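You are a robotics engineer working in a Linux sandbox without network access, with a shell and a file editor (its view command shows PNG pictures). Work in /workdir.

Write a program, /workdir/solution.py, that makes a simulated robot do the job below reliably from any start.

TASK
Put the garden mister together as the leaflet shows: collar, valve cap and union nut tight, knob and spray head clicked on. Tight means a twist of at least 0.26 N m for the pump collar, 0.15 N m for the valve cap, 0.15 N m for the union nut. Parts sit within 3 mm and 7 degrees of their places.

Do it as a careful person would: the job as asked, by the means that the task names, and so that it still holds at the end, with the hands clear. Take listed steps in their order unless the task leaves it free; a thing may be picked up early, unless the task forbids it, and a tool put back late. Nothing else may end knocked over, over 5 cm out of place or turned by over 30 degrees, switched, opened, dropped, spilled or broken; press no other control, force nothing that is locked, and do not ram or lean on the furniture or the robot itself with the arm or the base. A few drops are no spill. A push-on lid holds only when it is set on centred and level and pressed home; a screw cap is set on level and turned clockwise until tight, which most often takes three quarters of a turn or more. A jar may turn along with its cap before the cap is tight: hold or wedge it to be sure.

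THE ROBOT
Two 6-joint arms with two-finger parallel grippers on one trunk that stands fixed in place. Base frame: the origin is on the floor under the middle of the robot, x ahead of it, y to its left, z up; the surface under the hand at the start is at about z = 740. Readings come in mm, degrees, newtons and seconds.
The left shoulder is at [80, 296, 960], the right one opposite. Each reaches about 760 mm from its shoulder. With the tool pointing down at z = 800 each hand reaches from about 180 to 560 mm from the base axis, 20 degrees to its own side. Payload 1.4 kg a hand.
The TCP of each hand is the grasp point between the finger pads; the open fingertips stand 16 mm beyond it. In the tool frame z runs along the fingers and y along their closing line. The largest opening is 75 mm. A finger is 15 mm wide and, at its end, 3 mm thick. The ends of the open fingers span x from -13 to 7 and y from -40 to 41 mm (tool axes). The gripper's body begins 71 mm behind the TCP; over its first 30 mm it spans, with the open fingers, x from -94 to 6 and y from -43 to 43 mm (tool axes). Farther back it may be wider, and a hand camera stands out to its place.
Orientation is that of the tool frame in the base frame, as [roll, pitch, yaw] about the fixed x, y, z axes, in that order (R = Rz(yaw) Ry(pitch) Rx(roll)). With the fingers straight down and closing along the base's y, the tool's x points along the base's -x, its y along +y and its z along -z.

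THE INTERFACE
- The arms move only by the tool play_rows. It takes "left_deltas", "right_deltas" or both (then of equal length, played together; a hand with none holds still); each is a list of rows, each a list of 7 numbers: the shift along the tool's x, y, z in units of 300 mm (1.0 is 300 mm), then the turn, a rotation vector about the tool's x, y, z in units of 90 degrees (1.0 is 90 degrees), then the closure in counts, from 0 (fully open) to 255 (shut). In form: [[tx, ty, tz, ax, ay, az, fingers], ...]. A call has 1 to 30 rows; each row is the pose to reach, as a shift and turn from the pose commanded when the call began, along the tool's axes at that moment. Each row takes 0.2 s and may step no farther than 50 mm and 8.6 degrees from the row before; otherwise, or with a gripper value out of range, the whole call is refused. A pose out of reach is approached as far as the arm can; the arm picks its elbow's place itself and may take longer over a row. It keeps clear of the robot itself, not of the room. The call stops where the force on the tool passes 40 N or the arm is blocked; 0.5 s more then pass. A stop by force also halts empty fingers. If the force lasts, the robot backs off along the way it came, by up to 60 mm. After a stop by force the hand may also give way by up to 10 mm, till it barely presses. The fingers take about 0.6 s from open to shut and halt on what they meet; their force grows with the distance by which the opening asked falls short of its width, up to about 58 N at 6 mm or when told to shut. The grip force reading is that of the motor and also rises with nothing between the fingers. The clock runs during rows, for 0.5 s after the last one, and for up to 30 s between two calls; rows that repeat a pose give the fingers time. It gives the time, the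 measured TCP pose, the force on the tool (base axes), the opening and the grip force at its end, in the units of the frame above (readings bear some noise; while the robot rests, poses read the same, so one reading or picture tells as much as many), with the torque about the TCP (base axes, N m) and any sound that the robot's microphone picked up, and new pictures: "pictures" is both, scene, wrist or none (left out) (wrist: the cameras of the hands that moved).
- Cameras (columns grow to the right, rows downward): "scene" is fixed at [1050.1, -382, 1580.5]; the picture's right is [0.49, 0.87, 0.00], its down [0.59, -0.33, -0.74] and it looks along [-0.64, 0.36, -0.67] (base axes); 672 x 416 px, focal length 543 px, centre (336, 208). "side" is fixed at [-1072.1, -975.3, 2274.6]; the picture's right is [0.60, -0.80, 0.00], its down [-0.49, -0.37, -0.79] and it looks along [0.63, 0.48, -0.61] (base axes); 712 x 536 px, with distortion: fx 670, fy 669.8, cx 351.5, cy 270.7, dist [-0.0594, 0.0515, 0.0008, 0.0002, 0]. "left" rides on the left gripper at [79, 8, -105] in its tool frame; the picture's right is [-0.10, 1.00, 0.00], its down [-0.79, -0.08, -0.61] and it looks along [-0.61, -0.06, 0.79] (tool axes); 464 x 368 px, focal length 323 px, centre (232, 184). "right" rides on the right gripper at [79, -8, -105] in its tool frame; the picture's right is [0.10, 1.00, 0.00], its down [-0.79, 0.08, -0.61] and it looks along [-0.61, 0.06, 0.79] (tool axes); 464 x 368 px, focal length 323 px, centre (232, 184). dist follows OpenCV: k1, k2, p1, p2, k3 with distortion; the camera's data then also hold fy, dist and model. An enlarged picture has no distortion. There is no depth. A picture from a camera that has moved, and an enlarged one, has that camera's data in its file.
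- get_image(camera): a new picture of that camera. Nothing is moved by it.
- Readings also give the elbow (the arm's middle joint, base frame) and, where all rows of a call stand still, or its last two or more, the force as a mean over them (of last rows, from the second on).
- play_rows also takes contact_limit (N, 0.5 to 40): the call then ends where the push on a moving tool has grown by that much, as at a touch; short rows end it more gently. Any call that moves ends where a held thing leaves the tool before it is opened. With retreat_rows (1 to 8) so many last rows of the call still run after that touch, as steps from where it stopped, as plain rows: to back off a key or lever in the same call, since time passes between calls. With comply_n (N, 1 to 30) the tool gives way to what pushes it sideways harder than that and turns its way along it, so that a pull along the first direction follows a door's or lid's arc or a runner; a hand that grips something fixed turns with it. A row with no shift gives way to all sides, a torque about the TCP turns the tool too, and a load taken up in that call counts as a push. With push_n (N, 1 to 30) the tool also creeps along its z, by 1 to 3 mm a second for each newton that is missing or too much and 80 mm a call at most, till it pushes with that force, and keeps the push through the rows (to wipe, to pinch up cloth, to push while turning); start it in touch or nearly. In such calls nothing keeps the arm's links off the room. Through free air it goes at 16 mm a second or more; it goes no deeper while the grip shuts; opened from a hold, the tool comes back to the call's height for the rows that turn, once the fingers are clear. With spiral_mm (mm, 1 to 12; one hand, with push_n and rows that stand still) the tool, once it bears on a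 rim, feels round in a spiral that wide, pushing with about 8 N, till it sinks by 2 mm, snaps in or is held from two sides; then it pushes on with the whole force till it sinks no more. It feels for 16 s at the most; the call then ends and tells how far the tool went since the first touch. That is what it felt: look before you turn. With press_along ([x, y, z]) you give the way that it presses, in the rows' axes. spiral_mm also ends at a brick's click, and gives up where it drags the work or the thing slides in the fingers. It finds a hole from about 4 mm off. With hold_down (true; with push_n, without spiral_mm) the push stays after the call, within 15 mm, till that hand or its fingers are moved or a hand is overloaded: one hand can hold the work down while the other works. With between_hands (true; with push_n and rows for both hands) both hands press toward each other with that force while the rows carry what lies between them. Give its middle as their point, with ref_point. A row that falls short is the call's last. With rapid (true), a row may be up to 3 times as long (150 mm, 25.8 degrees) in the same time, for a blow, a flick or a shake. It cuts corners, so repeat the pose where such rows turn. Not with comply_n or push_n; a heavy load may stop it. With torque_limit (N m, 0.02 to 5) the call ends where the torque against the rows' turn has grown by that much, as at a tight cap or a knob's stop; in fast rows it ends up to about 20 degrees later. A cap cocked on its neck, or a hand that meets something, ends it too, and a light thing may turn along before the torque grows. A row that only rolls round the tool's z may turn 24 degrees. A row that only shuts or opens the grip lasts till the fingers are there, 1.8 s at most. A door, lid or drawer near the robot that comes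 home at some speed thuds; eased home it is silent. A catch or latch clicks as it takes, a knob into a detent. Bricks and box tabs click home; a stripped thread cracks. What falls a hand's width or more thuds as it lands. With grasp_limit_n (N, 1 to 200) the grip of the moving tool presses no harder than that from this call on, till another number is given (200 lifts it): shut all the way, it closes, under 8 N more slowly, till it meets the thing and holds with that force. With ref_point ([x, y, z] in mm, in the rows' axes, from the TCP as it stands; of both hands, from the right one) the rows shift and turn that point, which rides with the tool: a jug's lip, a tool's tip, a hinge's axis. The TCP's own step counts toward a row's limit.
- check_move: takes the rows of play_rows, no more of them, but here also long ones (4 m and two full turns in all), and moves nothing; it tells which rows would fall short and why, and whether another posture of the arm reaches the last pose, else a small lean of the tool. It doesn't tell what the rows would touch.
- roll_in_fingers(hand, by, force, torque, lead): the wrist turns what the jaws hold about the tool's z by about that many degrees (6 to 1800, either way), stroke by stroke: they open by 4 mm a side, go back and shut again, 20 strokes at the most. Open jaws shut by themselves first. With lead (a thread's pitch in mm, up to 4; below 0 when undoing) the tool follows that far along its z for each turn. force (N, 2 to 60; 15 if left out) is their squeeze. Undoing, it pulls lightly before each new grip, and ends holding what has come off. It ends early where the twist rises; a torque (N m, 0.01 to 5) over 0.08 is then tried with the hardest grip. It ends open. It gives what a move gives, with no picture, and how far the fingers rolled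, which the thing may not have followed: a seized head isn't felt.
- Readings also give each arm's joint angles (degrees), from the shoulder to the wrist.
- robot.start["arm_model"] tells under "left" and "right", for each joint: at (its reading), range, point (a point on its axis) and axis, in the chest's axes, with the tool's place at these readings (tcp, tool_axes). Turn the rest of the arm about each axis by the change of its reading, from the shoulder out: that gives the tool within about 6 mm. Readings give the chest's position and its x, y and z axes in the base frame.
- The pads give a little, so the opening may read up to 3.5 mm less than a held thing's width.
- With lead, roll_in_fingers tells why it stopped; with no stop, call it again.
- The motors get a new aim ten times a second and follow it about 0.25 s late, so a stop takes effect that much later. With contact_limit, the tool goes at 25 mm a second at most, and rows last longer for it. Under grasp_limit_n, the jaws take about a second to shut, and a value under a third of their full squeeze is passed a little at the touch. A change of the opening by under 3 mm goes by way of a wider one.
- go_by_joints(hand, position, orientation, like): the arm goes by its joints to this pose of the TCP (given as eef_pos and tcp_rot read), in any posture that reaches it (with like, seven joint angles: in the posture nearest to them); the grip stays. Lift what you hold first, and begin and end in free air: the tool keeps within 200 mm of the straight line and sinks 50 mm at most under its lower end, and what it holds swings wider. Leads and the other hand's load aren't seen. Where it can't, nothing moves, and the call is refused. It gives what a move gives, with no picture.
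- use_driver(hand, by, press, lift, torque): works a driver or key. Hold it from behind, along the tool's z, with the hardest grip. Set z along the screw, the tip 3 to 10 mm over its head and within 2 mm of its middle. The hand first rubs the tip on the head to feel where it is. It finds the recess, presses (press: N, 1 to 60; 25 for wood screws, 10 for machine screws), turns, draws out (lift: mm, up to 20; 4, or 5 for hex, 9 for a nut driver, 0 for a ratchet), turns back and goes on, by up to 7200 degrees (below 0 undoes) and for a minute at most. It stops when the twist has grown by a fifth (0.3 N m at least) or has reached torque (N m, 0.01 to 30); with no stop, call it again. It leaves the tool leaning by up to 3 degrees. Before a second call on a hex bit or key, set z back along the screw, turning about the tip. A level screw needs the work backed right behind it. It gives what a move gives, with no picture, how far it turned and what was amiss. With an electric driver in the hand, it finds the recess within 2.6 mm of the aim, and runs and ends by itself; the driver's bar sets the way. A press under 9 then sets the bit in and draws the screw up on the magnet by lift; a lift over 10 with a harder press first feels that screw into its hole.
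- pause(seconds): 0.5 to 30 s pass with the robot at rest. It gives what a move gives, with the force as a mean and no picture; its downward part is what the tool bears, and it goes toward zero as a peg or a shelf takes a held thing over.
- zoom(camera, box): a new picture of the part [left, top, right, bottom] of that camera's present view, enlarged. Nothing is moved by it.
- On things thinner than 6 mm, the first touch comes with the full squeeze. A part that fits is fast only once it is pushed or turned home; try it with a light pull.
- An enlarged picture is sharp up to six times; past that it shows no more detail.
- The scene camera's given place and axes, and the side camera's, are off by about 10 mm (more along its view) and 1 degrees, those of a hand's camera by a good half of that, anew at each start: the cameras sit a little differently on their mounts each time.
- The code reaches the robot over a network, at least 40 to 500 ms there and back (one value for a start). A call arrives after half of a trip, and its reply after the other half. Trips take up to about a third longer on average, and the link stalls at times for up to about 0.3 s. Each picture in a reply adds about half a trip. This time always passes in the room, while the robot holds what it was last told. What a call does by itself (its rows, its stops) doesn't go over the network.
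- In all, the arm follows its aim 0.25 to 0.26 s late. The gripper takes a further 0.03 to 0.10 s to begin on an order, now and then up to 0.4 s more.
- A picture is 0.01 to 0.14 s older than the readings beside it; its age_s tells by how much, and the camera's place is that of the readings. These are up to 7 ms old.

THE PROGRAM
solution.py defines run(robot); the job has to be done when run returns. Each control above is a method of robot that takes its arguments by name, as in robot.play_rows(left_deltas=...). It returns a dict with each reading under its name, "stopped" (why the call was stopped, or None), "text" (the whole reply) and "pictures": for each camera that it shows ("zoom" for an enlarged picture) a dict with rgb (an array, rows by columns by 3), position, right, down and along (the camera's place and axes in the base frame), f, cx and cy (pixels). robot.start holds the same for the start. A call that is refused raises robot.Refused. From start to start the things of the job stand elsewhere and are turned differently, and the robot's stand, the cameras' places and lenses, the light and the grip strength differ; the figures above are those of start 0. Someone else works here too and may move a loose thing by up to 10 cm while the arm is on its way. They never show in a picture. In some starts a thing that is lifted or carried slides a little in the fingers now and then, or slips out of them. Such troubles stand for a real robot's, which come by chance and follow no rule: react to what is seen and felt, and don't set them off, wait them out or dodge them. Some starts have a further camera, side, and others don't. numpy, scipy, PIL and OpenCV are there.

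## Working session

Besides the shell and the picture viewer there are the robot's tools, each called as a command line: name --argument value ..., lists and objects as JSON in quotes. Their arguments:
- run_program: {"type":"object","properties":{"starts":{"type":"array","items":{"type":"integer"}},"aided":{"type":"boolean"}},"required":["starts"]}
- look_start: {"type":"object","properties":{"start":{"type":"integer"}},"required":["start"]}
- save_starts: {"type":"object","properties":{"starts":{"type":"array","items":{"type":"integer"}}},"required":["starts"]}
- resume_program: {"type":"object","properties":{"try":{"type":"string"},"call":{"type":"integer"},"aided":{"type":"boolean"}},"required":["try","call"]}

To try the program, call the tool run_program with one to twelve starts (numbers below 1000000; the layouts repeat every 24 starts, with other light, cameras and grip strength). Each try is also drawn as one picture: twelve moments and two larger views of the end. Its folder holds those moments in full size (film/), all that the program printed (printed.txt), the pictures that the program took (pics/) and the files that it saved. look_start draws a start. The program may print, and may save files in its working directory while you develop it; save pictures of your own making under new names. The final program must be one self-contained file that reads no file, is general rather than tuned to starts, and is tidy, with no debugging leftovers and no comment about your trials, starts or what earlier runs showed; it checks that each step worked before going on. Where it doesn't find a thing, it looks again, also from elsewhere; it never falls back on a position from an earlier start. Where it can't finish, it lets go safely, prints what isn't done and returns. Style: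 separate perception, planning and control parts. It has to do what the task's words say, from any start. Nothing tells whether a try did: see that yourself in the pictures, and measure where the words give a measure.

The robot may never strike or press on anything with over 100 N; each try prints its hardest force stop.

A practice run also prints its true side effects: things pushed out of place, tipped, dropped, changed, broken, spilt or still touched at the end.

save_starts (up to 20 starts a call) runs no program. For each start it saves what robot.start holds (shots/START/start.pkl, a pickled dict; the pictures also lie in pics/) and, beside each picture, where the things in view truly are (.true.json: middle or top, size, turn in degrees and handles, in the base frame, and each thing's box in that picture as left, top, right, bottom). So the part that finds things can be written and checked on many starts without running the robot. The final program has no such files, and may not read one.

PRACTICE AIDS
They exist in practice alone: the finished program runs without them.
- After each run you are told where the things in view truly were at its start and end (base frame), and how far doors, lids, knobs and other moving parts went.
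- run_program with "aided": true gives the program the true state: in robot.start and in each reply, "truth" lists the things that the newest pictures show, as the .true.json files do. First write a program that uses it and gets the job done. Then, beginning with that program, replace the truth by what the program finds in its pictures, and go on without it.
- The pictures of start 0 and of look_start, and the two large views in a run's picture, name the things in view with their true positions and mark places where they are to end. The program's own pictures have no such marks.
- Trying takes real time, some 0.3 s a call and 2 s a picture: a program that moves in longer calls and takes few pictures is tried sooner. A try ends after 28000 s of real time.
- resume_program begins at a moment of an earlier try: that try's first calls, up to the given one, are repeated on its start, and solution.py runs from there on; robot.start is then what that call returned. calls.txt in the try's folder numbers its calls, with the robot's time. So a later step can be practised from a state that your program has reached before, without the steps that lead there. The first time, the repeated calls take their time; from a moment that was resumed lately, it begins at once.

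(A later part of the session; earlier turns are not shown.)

View /workdir/tmp/v.png

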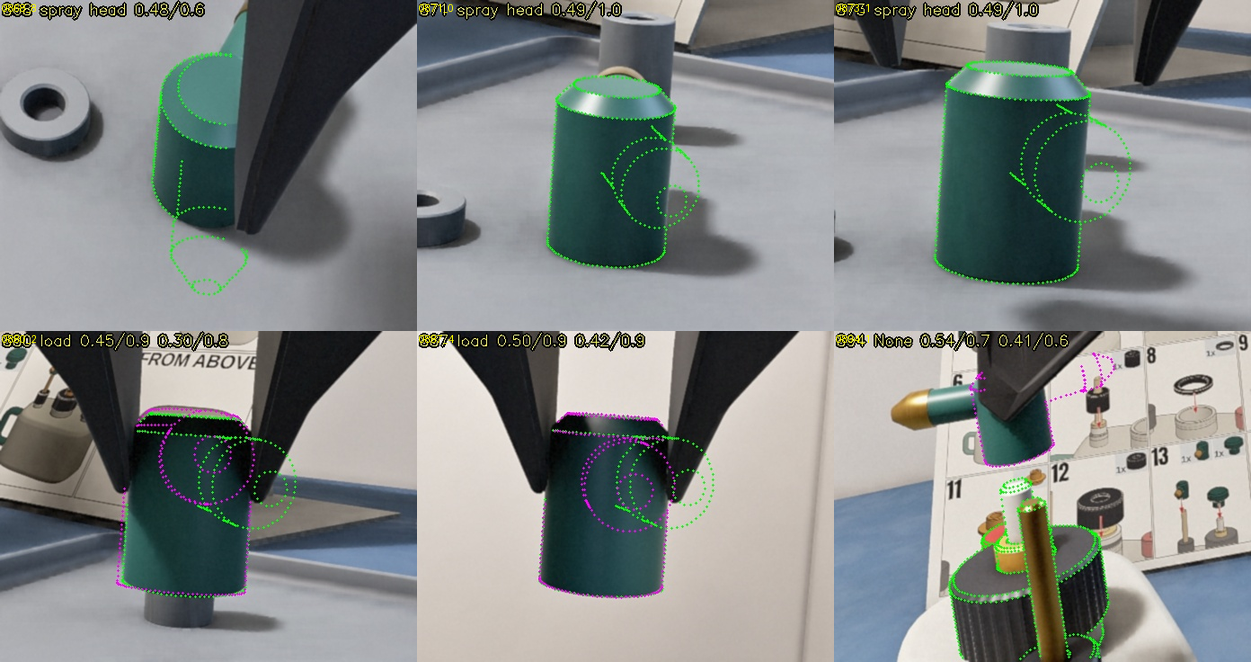

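```bash
cd /workdir; cat src/m_skills.py; cat src/f_scene.py
```

```text
# ======================================================================================
# Control: taking a part and fitting it
# ======================================================================================

RAKING_FORCE = 2.5
NUDGES = [np.zeros(3)] * 3 + list(1.1 * heading(np.arange(6) * 2 * np.pi / 3 + np.arange(6) // 3 * np.pi / 3))


class Skill:
    def __init__(self, observer):
        self.observer, self.link, self.scene, self.mover = observer, observer.link, observer.scene, observer.mover


class Insertion(Skill):
    """Lowers a held part into its place. Its own hand's camera and the free hand's watch it from two sides."""

    def __init__(self, observer, step, hand, rot):
        super().__init__(observer)
        self.step, self.kind, self.hand, self.rot = step, step.kind, hand, rot
        self.lookers, self.alignment, self.clicks = [hand], None, self.link.clicks
        self.top = stack_top(self.scene, step)

    @property
    def clicked(self):
        return self.step.clicks and self.link.clicks > self.clicks

    @property
    def part(self):
        return self.alignment.part(self.link.tool(self.hand))

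    @property
    def doubt(self):
        return self.alignment.doubt(self.link.tool(self.hand))

    def above(self, height):
        """The part's pose with its foot at that height over the port."""
        return pose(apply(self.scene.tank, [self.step.port, 0, height]), self.rot)

    def watch(self, gate):
        """Brings the free hand's camera to where it sees the part meet a gate, across the last camera's view."""
        link, scene, kind, helper, load = self.link, self.scene, self.kind, other(self.hand), self.mover.loads[self.hand]
        tools = [self.above(height) @ invert(load.grip) for height in (gate + 8, self.top + 25, self.step.seat)]
        held = kind.body(self.above(gate + 8))
        features = [apply(scene.tank, scene.top_ring(self.step.port, gate + 1)),
                    apply(held.pose, kind.cloud[kind.cloud[:, 2] < 12][::3])]
        features += [apply(held.pose, kind.cloud[kind.cloud[:, 0] > 20])] if kind.marks else []
        other_arm = np.concatenate([self.mover.cloud(self.hand, q)
                                    for q in scene.arms[self.hand].joints(np.array(tools + [backed(tools[2])]))])
        last = self.lookers[-1]
        eye = ((tools[0] if last == self.hand else link.tool(last)) @ scene.arms[last].mount)[:3, 3]
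        joints = plan_viewpoint(Room(scene, (), other_arm), helper, self.above(gate)[:3, 3], features,
                                [scene.mister(), held, hand_body(self.hand, load.width, tools[0])], eye)
        if joints is not None:
            link.set_opening(helper, 3)
            self.mover.travel(helper, joints)
            self.lookers = [self.hand, helper]

    def views(self, height):
        """Views of where the part's foot meets the mister, at about that height, or else of the whole of both."""
        kind, alignment = self.kind, self.alignment
        if height is None:
            points = np.concatenate([apply(self.scene.tank, TANK.cloud[TANK.cloud[:, 2] > TANK_TOP + 1]),
                                     apply(self.part, kind.cloud)])
        else:
            ring = np.append(alignment.spot[:2], height - 5) + max(kind.radius, 12) * heading(np.arange(8) * np.pi / 4)
            points = np.concatenate([ring, ring - 16 * UP, apply(self.part, kind.cloud[kind.cloud[:, 2] < 28])])
        return list(filter(None, [self.link.closeup(hand, apply(alignment.seen_by(hand), points), 6) for hand in self.lookers]))

    def look(self, height=None, other_guesses=()):
        """Brings the alignment up to date. If a camera misses the part, that may have slid in the fingers."""
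        views, mister, tool = self.views(height), self.scene.mister(), self.link.tool(self.hand)
        found, self.alignment = max(((guess.take_in(height, views, mister, tool), guess)
                                     for guess in (self.alignment, *other_guesses)), key=lambda f: f[0][:, 1].sum())
        if (found[:, 1] < 0).any():
            looser = copy(self.alignment)
            looser.loosen(1, 1, 3.5)
            again = looser.take_in(height, views, mister, tool)
            found, self.alignment = (again, looser) if again.sum() > found.sum() + 1.2 else (found, self.alignment)
        if not (found > 0).any(0).all():
            raise Trouble(f"the {self.kind.name} and the tank do not show as expected")

    def first_look(self):
        """A part that is not round may have turned as it was gripped, so several turns are tried."""
        load, spot = self.observer.check_load(self.hand), self.above(self.step.gates[0])[:3, 3]
        self.alignment, *others = [Alignment(self.hand, spot, self.kind, load.grip @ pose(rot=about(2, spin * DEG)), load.slid)
                                   for spin in ((0, -7, 7, -14, 14) if self.kind.marks else (0,))]
        self.look(None, others)

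    def hover(self, gate, nudge):
        """Brings the part over a gate, as the cameras see it, and the higher the less sure they are."""
        link, hand = self.link, self.hand
        goal = shifted(self.above(gate + np.clip(3 + 2.5 * self.doubt, 5, 14)), nudge)
        for _ in range(4):
            link.reach(hand, self.alignment.tool_for(goal), step=8)
            self.look(goal[2, 3])
            shift, turn = distance(self.part, goal)
            if shift < 1.2 and turn < 1.5 * DEG:
                break
        link.reach(hand, self.alignment.tool_for(goal), tolerance=0.7)

    def sink(self, height):
        """Lowers the part's foot to a height. Returns by how much it falls short."""
        link, hand, way = self.link, self.hand, self.part[2, 3] - TABLE_Z - height
        link.slide(hand, shifted(link.aim(hand), -way * UP), step=3 if way < 20 else 5, contact_limit=9)
        if link.crowded:
            raise Trouble("the watching arm is in the way")
        return self.part[2, 3] - TABLE_Z - height + 0.3 * max(link.force(hand)[2] - 1.5, 0)

    def enter(self, gate, height):
        """Takes the foot through a gate. A second viewpoint helps where the first leaves doubt or has misled."""
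        for attempt, nudge in enumerate(NUDGES):
            self.hover(gate, nudge)
            if attempt == 2 or attempt < 2 and self.doubt > 0.9:
                self.watch(gate)
                self.alignment.loosen(0.05, 1, 0)
                self.look()
                self.hover(gate, nudge)
            if self.sink(height) < 3 or self.clicked:
                return
            self.link.slide(self.hand, self.alignment.tool_for(self.above(gate + 6)), step=5)
            self.alignment.loosen(0.05, 0.05, 0.6)
        raise Trouble(f"the {self.kind.name} does not go in")

    def run(self):
        step, link, hand = self.step, self.link, self.hand
        self.mover.travel(hand, self.scene.arms[hand].joints(self.above(self.top + 25) @ invert(self.mover.loads[hand].grip)))
        self.watch(step.gates[0])
        self.first_look()
        if self.top > step.gates[0] + 1:
            link.reach(hand, self.alignment.tool_for(self.above(self.top + 8)), step=8, corrections=0)
        end = step.seat + step.rest + step.drop - 1
        for gate in step.gates:
            self.enter(gate, max(gate - 5, end))
        short, tank = self.sink(end) if step.gates[-1] - 5 > end and not self.clicked else 0, self.scene.tank
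        if short > 12:
            raise Trouble(f"the {self.kind.name} is stuck on its way in")
        if short > 3 and self.kind is SPRING and not self.observer.spring_is_around_pin(hand, self.alignment.seen_by(hand) @ tank):
            raise Trouble("the valve spring has missed the pin")
        for force in (8, 14, 20) if step.clicks else ():
            if not self.clicked:
                link.press(hand, force)


class Fitter(Skill):
    """Each skill ends with the hands in free air, also when it gives up."""

    def approach(self, kind, hand, hold):
        """Brings the tool to a pose given in a loose part's axes, with a last look on the way. Returns the part's pose."""
        link, T = self.link, self.scene.loose[kind].pose
        self.mover.travel(hand, self.scene.arms[hand].joints(backed(T @ hold)))
        try:
            T = self.observer.locate(hand, kind, T)
            link.reach(hand, backed(T @ hold, 25), corrections=0)
            if not self.observer.inspect(hand, kind, T, resting_prior(kind, T, 1.4)):
                link.reach(hand, backed(T @ hold), corrections=0)
                T = self.observer.locate(hand, kind, T)
                link.reach(hand, backed(T @ hold, 25), corrections=0)
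            link.reach(hand, backed(T @ hold, 4), step=7)
        except Trouble:
            link.slide(hand, backed(T @ hold))
            raise
        link.slide(hand, T @ hold, step=2)
        return T

    def pick(self, step, taking):
        link, scene, kind, hand = self.link, self.scene, step.kind, taking.hand
        link.set_opening(hand, taking.opening)
        T = self.approach(kind, hand, taking.tool)
        link.grip(hand, 0, grasp_limit_n=step.squeeze)
        if not self.mover.grips(hand, taking.width):
            self.mover.let_go(hand, taking.opening)
            self.mover.withdraw(hand)
            raise Trouble(f"the fingers did not close on the {kind.name}")
        grip = invert(link.tool(hand)) @ T
        grip[1, 3] -= apply(grip @ taking.tool, PINCH)[1]
        self.mover.loads[hand] = Load(kind, grip, taking.width, taking.final)
        del scene.loose[kind]
        if not self.mover.lift(hand, lifting_height(scene, step, T)):
            raise Trouble(f"the {kind.name} did not come up")
        scene.solve()

    def rake(self, kind, raking):
        link, scene, hand, T = self.link, self.scene, raking.hand, self.scene.loose[kind].pose
        link.set_opening(hand, 0)
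        T = self.approach(kind, hand, invert(T) @ shifted(T @ raking.tool, 12 * UP))
        tool = T @ raking.tool
        link.slide(hand, tool, step=4)
        link.stay(hand, 4, push=-RAKING_FORCE * UP)
        link.slide(hand, shifted(tool, raking.pull), step=4)
        self.mover.lift(hand, 20)
        self.mover.withdraw(hand)
        scene.lose(kind, T[:3, 3] + raking.pull)

    def put_down(self, hand, T):
        """Lets the held part go at T. Unless it stands there, it has to be looked for anew."""
        link, scene, load = self.link, self.scene, self.mover.loads[hand]
        self.mover.travel(hand, scene.arms[hand].joints(shifted(T, 30 * UP) @ invert(load.grip)))
        tool = T @ invert(self.observer.check_load(hand).grip)
        link.reach(hand, shifted(tool, 6 * UP), step=8)
        link.slide(hand, shifted(link.aim(hand), -9 * UP), step=2, contact_limit=6)
        self.mover.let_go(hand, load.width + 12)
        self.mover.withdraw(hand)
        scene.lose(load.kind, T[:3, 3])
        if stands(T):
            scene.place(load.kind, pose(T[:3, 3] * [1, 1, 0] + scene.floor(T[:3, 3]) * UP, T[:3, :3]))
            self.observer.locate(hand, load.kind, scene.loose[load.kind].pose)
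            scene.solve()

    def fit(self, step, hand, rot):
        """Sets the held part in its place and lets it go. Returns whether it was heard to click."""
        load, insertion = self.mover.loads[hand], Insertion(self.observer, step, hand, rot)
        try:
            insertion.run()
        except Trouble:
            self.mover.lift(hand, max(hovering_height(self.scene, step) - (self.link.tool(hand) @ load.grip)[2, 3], 0))
            raise
        self.mover.let_go(hand, load.width + 9)
        self.mover.withdraw(hand)
        self.scene.fitted[step.kind] = step.place(step.set_on)
        return insertion.clicked
# ======================================================================================
# Perception: the map of the parts, and the arms' errors that go with it
# ======================================================================================


@dataclass(eq=False)
class Landmark:
    """A loose part at one place: x, y, z of its foot and its turn, and its attitude if it has fallen over."""

    kind: Kind
    state: np.ndarray
    attitude: np.ndarray

    @property
    def pose(self):
        return pose(self.state[:3], about(2, self.state[3]) @ self.attitude)



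class Measurement:
    """A sighting in the camera's own axes, with weights that allow for the play in the arm."""

    def __init__(self, landmark, sighting):
        view = sighting.view
        self.landmark, self.hand, self.joints = landmark, view.hand, view.joints
        self.pose = invert(view.camera) @ sighting.pose
        to_camera = np.kron(np.eye(2), view.camera[:3, :3].T)
        covariance = invert(sighting.information + invert(spread(100, 1)))
        self.offset = to_camera @ covariance @ sighting.pull
        ray = self.pose[:3, 3]
        play = spread(0.7 + 0.002 * np.linalg.norm(ray), 0.5 * DEG)
        play[:3, :3] += 0.008 ** 2 * np.outer(ray, ray)
        self.weights = invert(np.linalg.cholesky(to_camera @ covariance @ to_camera.T + play))


class Scene:
    """Where the loose parts stand. Every sighting also sharpens the models of the arms."""

    def __init__(self):
        self.arms = {hand: ArmModel(hand) for hand in HANDS}
        self.loose = {}
        self.measurements = []
        self.trays, self.socket_tray, self.leaflet = [], None, None
        self.fitted = {}
        self.lost_at = None
        self.arm_margin = 26.0  # the gap to keep between the arms; it grows where the robot wants more

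    def tray_level(self, point):
        return TRAY_Z if any((abs(apply(invert(T), point[:3])[:2]) < TRAY_SIZE / 2).all() for T in self.trays) else TABLE_Z

    def floor(self, point):
        """The height of the tank, tray or table under a point."""
        on_tank = point[2] > TABLE_Z + TANK_TOP / 2 and (abs(apply(invert(self.tank), point)[:2]) < [100, 60]).all()
        return TABLE_Z + TANK_TOP if on_tank else self.tray_level(point)

    def overhang(self, points):
        """How far points lie outside of what is sure to be table: it reaches at least from tray to tray."""
        corners = np.concatenate([apply(T, box(*np.outer(TRAY_SIZE, [-0.5, 0.5]), [0])) for T in self.trays])
        sides = ConvexHull(corners[:, :2]).equations
        return (points[..., :2] @ sides[:, :2].T + sides[:, 2]).max(-1)

    def place(self, kind, T):
        turn = bearing(T[:3, 0]) if kind.marks else 0
        self.loose[kind] = Landmark(kind, np.append(T[:3, 3], turn), np.eye(3) if stands(T) else about(2, -turn) @ T[:3, :3])

    @property
    def tank(self):
        return self.loose[TANK].pose

    def poses(self):
        """All parts that are not in a hand, by kind."""
        return {**{kind: mark.pose for kind, mark in self.loose.items()},
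                **{kind: self.tank @ seat for kind, seat in self.fitted.items()}}

    def mister(self, without=None):
        """The tank with what has been fitted to it."""
        return Body(TANK.body(pose()).pieces + [(shape, seat @ T) for kind, seat in self.fitted.items() if kind is not without
                                                for shape, T in kind.body(pose()).pieces], self.tank)

    def top_ring(self, port, below=np.inf):
        """Points, in the tank's axes, just around the highest rim at a port."""
        shapes = [(kind.shape, seat[2, 3]) for kind, seat in self.fitted.items() if abs(seat[0, 3] - port) < 5]
        rims = np.concatenate([shape.profile + [0, height] for shape, height in shapes + [(PORTS[port], 0)]])
        rims = rims[rims[:, 1] < below]
        top = rims[:, 1].max()
        return [port, 0, top + 0.5] + rims[rims[:, 1] > top - 2, 0].max() * heading(np.arange(12) * np.pi / 6)

    def lose(self, kind, near):
        self.loose.pop(kind, None)
        self.lost_at = near

    def forget(self, kind):
        """Drops a part from the map, with the measurements that may not have been of it."""
        mark = self.loose.pop(kind, None)
        self.measurements = [m for m in self.measurements if m.landmark is not mark]

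    def note(self, kind, sighting):
        """Keeps the sighting of a part that stands on the table."""
        mark = self.loose[kind]
        if stands(mark.pose) and mark.state[2] < TRAY_Z + 15:
            self.measurements.append(Measurement(mark, sighting))

    def camera(self, hand, joints):
        return self.arms[hand].tool(joints) @ self.arms[hand].mount

    def solve(self, rounds=4, views=()):
        """Adjusts the arms' errors and the landmarks to all measurements, giving outliers little weight."""
        data = self.measurements
        marks = list(dict.fromkeys(m.landmark for m in data))
        mark_of = np.array([marks.index(m.landmark) for m in data])
        hand_of = np.array([HANDS.index(m.hand) for m in data])
        joints, seen, offsets, weights = (np.array([getattr(m, key) for m in data])
                                          for key in ("joints", "pose", "offset", "weights"))
        errors, states = np.array([self.arms[h].errors for h in HANDS]), np.array([m.state for m in marks])
        spreads = [[50, 50, 0.6 if self.trays or m.kind is TANK else 2.2, 0.2 if m.kind.marks else 1e-4] for m in marks]
        stiffness = np.concatenate([ArmModel.ERROR_SPREAD] * 2 + spreads) ** -2.0
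        floors = np.array([self.tray_level(m.state) if self.trays else foot_level(m.kind) for m in marks])

        def residuals(errors, states):
            cameras = np.empty((len(data), 4, 4))
            for i, arm in enumerate(self.arms.values()):
                cameras[hand_of == i] = arm.tool(joints[hand_of == i], errors[i]) @ arm.mount
            expected = invert(cameras) @ pose(states[:, :3], about(2, states[:, 3]))[mark_of]
            return np.einsum("nij,nj->ni", weights, twist_between(seen, expected) - offsets)

        for _ in range(rounds):
            r, rows = residuals(errors, states), np.arange(len(data))
            J = np.zeros((len(data), 6, len(stiffness)))
            for i, nudge in enumerate(np.eye(errors.shape[1]) * 1e-5):
                J[rows, :, hand_of * len(nudge) + i] = (residuals(errors + nudge, states) - r) * 1e5
            for i, nudge in enumerate(np.eye(4) * 1e-5):
                J[rows, :, errors.size + mark_of * 4 + i] = (residuals(errors, states + nudge) - r) * 1e5
            misfit = (r ** 2).sum(1)
            trust = np.repeat(1 / (1 + misfit / max(9, 2 * np.median(misfit))), 6)
            J = J.reshape(len(trust), -1)
            off = np.concatenate([(errors - ArmModel.USUAL_ERRORS).ravel(), np.outer(states[:, 2] - floors, [0, 0, 1, 0]).ravel()])
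            step = np.linalg.solve((J.T * trust) @ J + np.diag(stiffness), -J.T @ (trust * r.ravel()) - stiffness * off)
            errors = errors + step[:errors.size].reshape(errors.shape)
            states = states + step[errors.size:].reshape(states.shape)
        for arm, e in zip(self.arms.values(), errors):
            arm.errors = e
        for mark, state in zip(marks, states):
            mark.state = state
        for view in views:
            view.move_to(self.camera(view.hand, view.joints))


def picture_prior(view, kind, T, doubt):
    """The covariance of a pose that was read off this picture, with the camera's pose in doubt by that angle."""
    centre = apply(T, kind.centre)
    ray = centre - view.eye
    prior = spread(0.004 * np.linalg.norm(ray), doubt, spin=4 * DEG if kind.marks else 1e-3)
    prior[:3, :3] += (0.01 + 0.6 * doubt) ** 2 * np.outer(ray, ray)
    lever = carry(centre, T[:3, 3])
    return lever @ prior @ lever.T


def resting_prior(kind, T, shift):
    """The covariance of a pose on a floor. A fallen part may have rolled, or lean on something."""
    if stands(T):
        return spread(shift, 0.5 * DEG, 0.5 + shift / 2, 1.2 * shift * DEG if kind.marks else 1e-3)
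    lever = carry(apply(T, kind.centre), T[:3, 3])
    return lever @ spread(shift, min(shift, 3) * DEG, 1 + shift / 2, 1.2 * shift * DEG) @ lever.T


class Hint:
    """A place where one picture suggests a part. It follows the picture's camera when that is corrected."""

    def __init__(self, kind, score, view, T):
        self.kind, self.score, self.view, self.first_pose, self.local = kind, score, view, T, invert(view.camera) @ T
        self.floor = T[2, 3] - kind.clearing(tilt_of(T), 0)

    @property
    def middle(self):
        ray = self.view.camera[:3, :3] @ apply(self.local, self.kind.centre)
        return self.view.eye + ray * (apply(self.first_pose, self.kind.centre) - self.view.eye)[2] / ray[2]

    @property
    def pose(self):
        T = levelled(self.view.camera @ self.local, self.first_pose, self.kind.centre)
        return shifted(T, self.middle - apply(T, self.kind.centre))

    def rivals(self, hint):
        """Whether another hint reads the same spot, seen from the same place, as the same kind of part."""
        rays = unit(np.array([self.middle, hint.middle]) - self.view.eye)
        return (hint.kind is self.kind and np.linalg.norm(hint.view.eye - self.view.eye) < 10
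                and np.linalg.norm(rays[0] - rays[1]) < self.kind.radius / 250)


def hints_in(finder, kinds, near=np.zeros(3), within=np.inf, tank=None):
    """Hints of parts that stand on the table. Given the tank's pose, also of fallen ones, there and on the tank."""
    places = [(near, within, None)] + ([] if tank is None else [(tank[:3, 3], 95, TABLE_Z + TANK_TOP)])
    return [Hint(kind, score, finder.view, T) for kind in kinds for tilt in ([0] if tank is None else kind.rests)
            for place in places for score, T in finder.find(kind, *place, tilt=tilt * DEG)
            if score > 0.3 and np.linalg.norm((T[:3, 3] - near)[:2]) < within + kind.height]


def mister_hints(finder, scene, near, within):
    """Hints of the tank by a part that covers its neck."""
    hints = []
    for kind in [kind for kind in (COLLAR, BARREL, SEAL) if kind in scene.fitted][:1]:
        height = scene.fitted[kind][2, 3]
        for score, T in finder.find(kind, near, within, TABLE_Z + height):
            T, turn_score = finder.best_turn(TANK, shifted(T, -height * UP))
            hints.append(Hint(TANK, np.sqrt(score * turn_score), finder.view, T))
    return hints


def unexplained(hints, body, cloud=np.zeros((0, 3))):
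    """The hints that neither lie behind a body nor within the footprint of its points."""
    return [hint for hint in hints if not body.blocks(hint.view.eye, hint.middle[None])[0]
            and (np.linalg.norm((cloud[cloud[:, 2] > hint.floor + 3] - hint.middle)[:, :2], axis=1) > 7).all()]


def likeliest(hints, radius):
    """The hint that most speaks for. The spring glints like many things, so it comes last."""
    middles = np.array([hint.middle for hint in hints])
    kinds, views = (np.array([id(getattr(hint, key)) for hint in hints]) for key in ("kind", "view"))
    ranges = np.linalg.norm(middles - [hint.view.eye for hint in hints], axis=1)
    weights = np.array([max(hint.score - (0.5 if hint.kind is TANK else 0.3), 0.01) ** 2 * (0.05 if hint.kind is SPRING else 1)
                        for hint in hints]) * ramp(ranges, 850, 200).clip(0.02)
    agree = (np.linalg.norm(middles - middles[:, None], axis=-1) < radius) & (kinds == kinds[:, None])
    return hints[(sum((agree * weights)[:, views == view].max(1) for view in np.unique(views)) + weights).argmax()]


def left_open(hints, kind, T):
    """The hints that still count once a part is known to be at T. What seems to lie on the tank may be a part beyond it."""
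    hints = [hint for hint in hints if hint.kind is not kind and (kind is TANK or hint.floor < TRAY_RIM_Z or not kind.body(T).blocks(
        hint.view.eye, (3 * hint.middle - 2 * hint.view.eye)[None])[0])]
    return unexplained(hints, kind.body(T), apply(T, kind.cloud))


def note_everywhere(scene, kind, finders, radius, doubt):
    """Notes a placed part in all pictures that show it."""
    for finder in finders:
        for score, T in finder.find(kind, scene.loose[kind].state, radius, count=1):
            if score > (0.6 if kind is TANK else 0.35 + 0.003 * radius):
                seen = sight(finder.view, kind.body(T), picture_prior(finder.view, kind, T, doubt))
                if seen and seen.quality > 0.4:
                    scene.note(kind, seen)


def calibrate(scene, finders, hints):
    """Fits the arms' errors to the likeliest places of the parts, and finds the furniture."""
    for radius, doubt in ((45, 3 * DEG), (18, 1 * DEG)):
        scene.loose, scene.measurements, rest = {}, [], hints
        while rest:
            best = likeliest(rest, radius)
            scene.place(best.kind, best.pose)
            note_everywhere(scene, best.kind, finders, radius, doubt)
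            rest = left_open(rest, best.kind, best.pose)
        if TANK not in scene.loose or len(scene.measurements) < 8:
            raise Trouble("too few parts show in the pictures")
        scene.solve(10, [finder.view for finder in finders])
        scene.trays, scene.leaflet = find_furniture(finders, scene.loose[TANK].state)
        hints = unexplained(hints, Body([(LEAFLET, pose())], scene.leaflet))
    scene.socket_tray = scene.trays[1]


GRIP_DOUBT = np.r_[2, 0.4, 2, np.array([0.7, 3, 0.7]) * DEG]  # of a part in the fingers, as a twist in the tool's axes
SLIDE_DOUBT = np.r_[5, 1.5, 5, np.array([5, 12, 9]) * DEG]


class Alignment:
    """How a held part truly lies to a spot on the mister.

    The unknowns are three twists: of the holding arm and of the watching arm about the spot, and of the part in the
    fingers about its foot. Each camera ties the held part to the mister across its line of sight.
    """

    def __init__(self, hand, spot, kind, grip, slid):
        self.hand, self.spot, self.kind, self.first_grip = hand, spot, kind, grip
        to_part = np.kron(np.eye(2), grip[:3, :3].T) @ carry(PINCH, grip[:3, 3])
        in_fingers = to_part @ np.diag(np.square(GRIP_DOUBT)) @ to_part.T
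        in_fingers[5, 5] += (3 * DEG if kind.marks else 0) ** 2
        self.doubts = [spread(3.5, 0.4 * DEG, 2, 1.2 * DEG)] * 2 + [in_fingers]
        self.state, self.covariance = np.zeros(18), np.zeros((18, 18))
        self.loosen(1, 1, 2 if slid else 1)

    def loosen(self, *shares):
        """Goes on from what is known now, with these shares of the first doubt added to the three twists."""
        self.covariance = self.covariance + block_diag(*(share ** 2 * doubt for share, doubt in zip(shares, self.doubts)))
        self.prior, self.evidence = invert(self.covariance) @ np.column_stack([np.eye(18), self.state]), {}

    def effect(self, hand, tool=None):
        """How the unknowns move the mister in a hand's picture; given the holding tool's pose, the held part."""
        effect = np.kron([[-1.0, 0, 0] if hand == self.hand else [0, -1.0, 0]], np.eye(6))
        if tool is not None:
            T = tool @ self.grip
            effect[:, :6] += np.eye(6)
            effect[:, 12:] = carry(T[:3, 3], self.spot) @ np.kron(np.eye(2), T[:3, :3])
        return effect

    def doubt(self, tool):
        """How unsure the part's place over the spot is, in the worst direction."""
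        effect = (self.effect(self.hand, tool) - self.effect(self.hand))[:2]
        return np.sqrt(np.linalg.eigvalsh(effect @ self.covariance @ effect.T).max())

    def motion(self, twist):
        return moved(pose(self.spot), twist) @ pose(-self.spot)

    @property
    def grip(self):
        return self.first_grip @ moved(pose(), self.state[12:])

    def part(self, tool):
        """Where the held part is when the arm's model has the tool at that pose."""
        return self.motion(self.state[:6]) @ tool @ self.grip

    def tool_for(self, T):
        """The opposite: the tool pose that brings the held part to T."""
        return invert(self.motion(self.state[:6])) @ T @ invert(self.grip)

    def seen_by(self, hand):
        """What carries a true pose to where that hand's camera sees it."""
        return invert(self.motion(self.state[:6] if hand == self.hand else self.state[6:12]))

    def take_in(self, label, views, mister, tool):
        """Sights the mister and then the held part in some views, which replace earlier ones with the same label.

        Returns how well each view shows the two: 0 where one is hidden, and -1 where it fails to show.
        """
        found = np.zeros((len(views), 2))
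        for of_part, (i, view) in product((0, 1), enumerate(views)):
            view.screens[HANDS.index(self.hand)].pose = self.seen_by(view.hand) @ self.motion(self.state[:6]) @ tool
            bodies = [Body(body.pieces, self.seen_by(view.hand) @ body.pose) for body in (mister, self.kind.body(self.part(tool)))]
            effect, body = self.effect(view.hand, tool if of_part else None), bodies.pop(of_part).about(self.spot)
            exposed, prior = exposure(view, body, bodies), 1.5 * effect @ self.covariance @ effect.T + spread(0.8, 0.3 * DEG)
            seen = exposed > 0.15 and sight(view, body, prior, bodies)
            found[i, of_part] = seen.quality if seen and seen.quality > 0.38 else -1 if exposed > 0.5 else 0
            self.evidence.pop((label, view.hand, of_part), None)
            if found[i, of_part] > 0:
                twist, covariance = seen.measurement(self.spot, 0.01)
                twist = twist + effect @ self.state + twist_between(body.pose, seen.pose)
                covariance = covariance + spread(0.12 + 70 / view.f, 0.4 * DEG)
                self.evidence[label, view.hand, of_part] = effect.T @ invert(covariance) @ np.column_stack([effect, twist])
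            total = sum(self.evidence.values(), self.prior)
            self.covariance = invert(total[:, :18])
            self.state = self.covariance @ total[:, 18]
        return found
```

```bash
cd /workdir; cat dev/h.py; cat tmp/ck.py; cat tmp/t45.py | head -60
```

```text
# ---------------- dev harness ----------------
import pickle, sys, time, os, io, traceback
np.set_printoptions(suppress=True, linewidth=200, precision=1)
G = globals(); LOG = open('log.txt', 'w'); OV = []
def log(*a):
    print(f'[{D.n}]', *a, file=LOG, flush=True)
class D: step = None; n = 0; robot = None; truth = {}; fit = None; pics = 0
class Spy:
    def __init__(s, r): s.r = r; s.start = r.start; s.Refused = r.Refused
    def __getattr__(s, name):
        f = getattr(s.r, name)
        def g(**k):
            D.n += 1; r = f(**k)
            for t in r.get('truth') or []:
                o = D.truth.get(t['name']); D.truth[t['name']] = t
                if o and 'tray' not in t['name'] and 'centre' in t and np.linalg.norm(np.subtract(o['centre'], t['centre'])) > 5 and not (D.step and t['name'].endswith(D.step.kind.name) and any(D.fit.mover.loads.values())):
                    log('MOVED', t['name'], o['centre'], '->', t['centre'], 'tilt', t.get('tilt'))
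            extra = [l for l in r['text'].split('\n') if not any(l.startswith(p) for p in ('left_', 'right_', 'clock', 'chest', 'pics', 'truth'))]
            if name == 'play_rows' and (r['stopped'] or any(w in r['text'] for w in ('reach', 'sound', 'heard', 'body', 'click', 'thud', 'crack'))): log('  !!', r['stopped'], [l[:150] for l in extra if 'allow a turn' not in l and 'stopped in' not in l])
            return r
        return g
def _names():
    out = {id(k): ('kind', i) for i, k in enumerate(KINDS)}; out.update({id(k): ('step', i) for i, k in enumerate(STEPS)})
    out.update({id(v): ('g', n) for n, v in G.items() if isinstance(v, type) and v.__module__ == Scene.__module__}); return out
class Pk(pickle.Pickler):
    def persistent_id(s, o):
        if o is D.robot: return ('robot', 0)
        return s.names.get(id(o))
class Up(pickle.Unpickler):
    def persistent_load(s, p): return D.robot if p[0] == 'robot' else KINDS[p[1]] if p[0] == 'kind' else STEPS[p[1]] if p[0] == 'step' else G[p[1]]
def checkpoint(tag, *extra):
    b = io.BytesIO(); p = Pk(b); p.names = _names(); p.dump((D.n, D.fit, extra)); open(f'ck_{tag}.pkl', 'wb').write(b.getvalue()); log('checkpoint', tag)
def restore(path):
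    D.n, D.fit, extra = Up(open(path, 'rb')).load(); return extra
def tru(kind):
    t = [t for n, t in D.truth.items() if n.endswith(kind.name)]
    return t and (t[0]['centre'], t[0]['foot_top_z'], t[0]['yaw'], t[0]['tilt']) or ()
def overlay(view, bodies, text):
    im = (255 * (np.clip(view.image, 0, 255) / 255.) ** 0.7).astype(np.uint8)
    for b, scr, col in bodies:
        for u in view.project(visible_outline(view, b, scr, 5)[0]): cv2.circle(im, tuple(int(x) for x in np.round(u)), 1, col, -1)
    im = np.ascontiguousarray(im[::-1, ::-1]); cv2.putText(im, text, (2, 16), 0, .55, (0, 0, 0), 3); cv2.putText(im, text, (2, 16), 0, .55, (255, 255, 0), 1)
    os.makedirs('ov', exist_ok=True); D.pics += 1; cv2.imwrite(f'ov/{D.n:04d}_{D.pics % 10}.jpg', im[..., ::-1])
def _wrap(cls, name):
    def deco(f):
        old = getattr(cls, name); setattr(cls, name, lambda *a, **k: f(old, *a, **k))
    return deco
_sight = sight; LAST = []
def sight(view, body, prior, screens=()):
    s = _sight(view, body, prior, screens); LAST.append((view, body, screens, s)); del LAST[:-4]; return s
def draw_last(n, text):
    L = LAST[-n:]
    if not L: return
    q = ' '.join(f'{s.quality:.2f}/{s.share:.1f}' if s else 'none' for *_, s in L)
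    overlay(L[0][0], [(Body(b.pieces, s.pose if s else b.pose), scr, c) for (v, b, scr, s), c in zip(L, ((0, 255, 0), (255, 0, 255)))], f'{D.n} {text} {q}'); return q
@_wrap(Observer, 'inspect')
def _(old, s, hand, kind, T, prior):
    LAST.clear(); r = old(s, hand, kind, T, prior); log('inspect', hand, kind.name, T[:3, 3], draw_last(1, kind.name), twist_between(T, r.pose)[:3] if r else 'REJECT'); return r
@_wrap(Alignment, 'take_in')
def _(old, s, label, views, mister, tool):
    LAST.clear(); r = old(s, label, views, mister, tool); k = np.tile([1, 1, 1, 1 / DEG, 1 / DEG, 1 / DEG], 3); x = s.state * k; L = list(LAST); q = []
    for v, f in zip(views, r): LAST[:] = [l for l in L if l[0] is v]; q += [v.hand, draw_last(2, str(label)[:5]), 'MISS' * int((f < 0).any())]
    log(' align', str(label)[:5], *q, x[:6], x[6:12], x[12:]); return r
def peek(*kinds): D.robot.get_image(camera='scene'); log('truth', *[(k.name, tru(k)) for k in kinds])
def feel(hand, tag=''):
    r = D.fit.link.reply; log('  feel', tag, 'F', np.array(r[hand + '_force']), 'M', np.round(r[hand + '_wrist_torque'], 2).tolist(), 'w', r[hand + '_width'], 'g', r[hand + '_grasp_force'])
@_wrap(Insertion, 'sink')
def _(old, s, height):
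    d = s.alignment.doubt(s.link.tool(s.hand)); r = old(s, height); feel(s.hand, f'sink {height:.0f} short {r:.1f} doubt {d:.2f}'); return r
@_wrap(Insertion, 'watch')
def _(old, s, gate):
    d = s.alignment and s.alignment.doubt(s.link.tool(s.hand)); old(s, gate); log('WATCH', s.kind.name, s.lookers, d and round(d, 2))
@_wrap(Link, 'twist')
def _(old, s, hand, centre):
    r = old(s, hand, centre); log(f'   twist {r:.2f} yaw {bearing(s.tool(hand)[:3, 1]) / DEG:.0f} F', s.force(hand), s.pushes[hand]); return r
def begin(robot, ck=None):
    D.robot = Spy(robot)
    for t in robot.start.get('truth') or []: D.truth[t['name']] = t
    if ck:
        extra = restore(ck); L = D.fit.link; L.reply = robot.start
        if not hasattr(L, 'pushes'): L.aims = {x: L.joints(x) for x in HANDS}; L.pushes = {x: np.zeros(3) for x in HANDS}
        return extra
    D.fit = Job(D.robot); return ()
def guarded(f):
    def run(robot):
        try: f(robot)
        except Exception: log(traceback.format_exc()); print(traceback.format_exc()[-100:])
    return run
@_wrap(Link, 'grip')
def _(old, s, hand, opening, **k):
    r = old(s, hand, opening, **k)
    if k: log('  grip', hand, r, k, s.reply[hand + '_grasp_force'], s.force(hand))
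    return r
@_wrap(Observer, 'find_on_mister')
def _(old, s, hand, step, up):
    LAST.clear(); r = old(s, hand, step, up); q = draw_last(1, 'seat'); t = tru(step.kind)
    log('SEAT', step.kind.name, q, None if r is None else (r[:3, 3] - step.place()[:3, 3]), 'true', t and round(t[1][0] - 740 - step.seat, 1), t and t[3], '' if r is None or not step.kind.marks or not t else (round(bearing(r[:3, 0]) / DEG), tru(TANK) and t[2] - tru(TANK)[2])); return r
@_wrap(Screwer, 'turn')
def _(old, s, th, stroke):
    n = len(th.twists); r = old(s, th, stroke); log(' turned', round(r / DEG), 'to go', round(th.to_go / DEG), np.round(th.twists[n:], 2).tolist(), f'idle {np.percentile(th.idle, 70):.2f}', 'pin', s.link.force(other(stroke.hand))); return r
@_wrap(Link, 'press')
def _(old, s, hand, force):
    r = old(s, hand, force)
    if force > 6: log('  press', hand, force, r, s.force(hand), s.tool(hand)[:3, 3])
    return r
_pg = plan_taking
def plan_taking(scene, step, choosy):
    t = time.time(); g = _pg(scene, step, choosy); T = scene.loose[step.kind].pose
    log('=====', step.kind.name, g and (g.hand, round(np.arccos(-g.tool[2,2]) / DEG), round(np.arcsin(g.tool[2,1]) / DEG), round(float(g.score), 1), getattr(g, 'final', 'RAKE')),
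        'at', apply(T, step.kind.centre), 'tilt', round(tilt_of(T) / DEG), 'true', tru(step.kind), f'{time.time() - t:.0f}s'); return g
@_wrap(Observer, 'examine')
def _(old, s, hint):
    r = old(s, hint); log('  hint', hint.kind.name, f'{hint.score:.2f}', hint.middle, 'tilt', round(tilt_of(hint.pose) / DEG), '->', r and (round(r.quality, 2), apply(r.pose, hint.kind.centre), round(tilt_of(r.pose) / DEG))); return r
@_wrap(Observer, 'search')
def _(old, s, kinds, *a, **k):
    t = time.time(); n = D.n; r = old(s, kinds, *a, **k)
    if kinds: log('SEARCH', [x.name for x in kinds], 'missing', [x.name for x in r], D.n - n, 'calls', f'{time.time() - t:.0f}s', 'true', tru(kinds[0]))
    return r
@_wrap(Fitter, 'put_down')
def _(old, s, hand, T):
    log('PUTDOWN', hand, T[:3, 3], 'tilt', round(tilt_of(T) / DEG)); old(s, hand, T)
@_wrap(Observer, 'check_load')
def _(old, s, hand):
    LAST.clear(); g = s.mover.loads[hand].grip; r = old(s, hand); d = r.grip @ invert(g)
    log(' load', r.kind.name, draw_last(2, 'load'), apply(d, PINCH) - PINCH, rotation_vector(d[:3, :3]) / DEG, 'w', s.link.opening(hand), 'true', tru(r.kind)); return r
_init = Trouble.__init__
def _ti(s, *a): _init(s, *a); log('TROUBLE', *a, D.step and tru(D.step.kind))
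Trouble.__init__ = _ti
@_wrap(Job, 'complete')
def _(old, s, step):
    D.step = step; t = time.time(); old(s, step); log('DONE', step.kind.name, f'{time.time() - t:.0f}s', 'clock', s.link.reply.get('clock'), 'tank', tru(TANK)[::2], (peek(step.kind, TANK) or '') if step.clicks else ''); checkpoint(step.kind.name.split()[-1])
@_wrap(Job, '__init__')
def _(old, s, robot):
    for t in robot.start.get('truth') or []: D.truth[t['name']] = t
    D.robot = robot if isinstance(robot, Spy) else Spy(robot); old(s, D.robot); D.fit = s
@_wrap(Observer, 'survey')
def _(old, s):
    old(s); log('missing', [k.name for k in KINDS if k not in s.scene.loose], 'tank', tru(TANK)[::2]); checkpoint('survey')
run = guarded(run)
@_wrap(Screwer, 'take_hold')
def _(old, s, h):
    t0 = tru(TANK)[::2]; old(s, h); T = h.tool
    if D.truth: peek()
    log('HOLD', h.hand, f'H{bearing(T[:3,2])/DEG:.0f}' if h.grips else f'P{h.score}', 'w', s.link.opening(h.hand), s.link.force(h.hand), t0, tru(TANK)[::2])
import sys,os,json,pickle,io,re,glob,time
sys.path.insert(0,'/workdir')
from lib import *
import lib
from PIL import Image
np.set_printoptions(suppress=True,linewidth=200,precision=1)
class Up(pickle.Unpickler):
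    def persistent_load(s,p): return None if p[0]=='robot' else KINDS[p[1]] if p[0]=='kind' else STEPS[p[1]] if p[0]=='step' else getattr(lib,p[1])
def load(path): return Up(open(path,'rb')).load()[1]
def pic(d,n,name='zoom'):
    f=glob.glob(f'{d}/pics/{n:03d}_{name}*.png')[0]; j=json.load(open(f[:-3]+'json')); j['rgb']=np.array(Image.open(f).convert('RGB')); return j
def zoom(d,n):
    calls=[l.split() for l in open(d+'/calls.txt')]; k=[int(c[0]) for c in calls if c[-1]=='zoom'].index(n)
    f=sorted(glob.glob(d+'/pics/*_zoom.png'),key=lambda f:int(os.path.basename(f).split('_')[0]))[k]
    j=json.load(open(f[:-3]+'json')); j['rgb']=np.array(Image.open(f).convert('RGB')); return j
from ck import *
import lib
new=SPRING.shape; old=Lathe((4.65, 0), (5.95, 0), (5.95, 19.3), (4.65, 19.3), (4.65, 0))
def images(d):
    fs=sorted([f for f in glob.glob(d+'/pics/*_left.png')+glob.glob(d+'/pics/*_right.png')],key=lambda f:int(os.path.basename(f).split('_')[0]))
    for f in fs:
        if os.path.basename(f).startswith('000'): continue
        j=json.load(open(f[:-3]+'json')); j['rgb']=np.array(Image.open(f).convert('RGB')); yield f,j,('left' if '_left' in f else 'right')
def mkview(L,p,h,op=3):
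    J=inverse(h,camera_pose(p)@invert(L.given_mount[h])); T=L.arms[h].tool(J); return View(p,h,J,T@L.arms[h].mount,[hand_body(h,op,T)])
if __name__=='__main__':
  for d in sorted(glob.glob('/workdir/runs/03[56]_*')):
    job=load(d+'/ck_survey.pkl'); T=job.scene.loose[SPRING].pose; F=[Finder(mkview(job.link,p,h)) for _,(f,p,h) in zip(range(14),images(d))]
    out=[]
    for sh in (old,new):
        SPRING.shape=sh; template.cache_clear(); H=[x for f in F for x in hints_in(f,[SPRING])]
        near=[np.linalg.norm((x.middle-T[:3,3])[:2])<18 for x in H]
        out.append((np.round(sorted([x.score for x,n in zip(H,near) if n])[::-1][:3],2).tolist(),np.round(sorted([x.score for x,n in zip(H,near) if not n])[::-1][:3],2).tolist()))
    print(d[14:],*out,flush=True)
```

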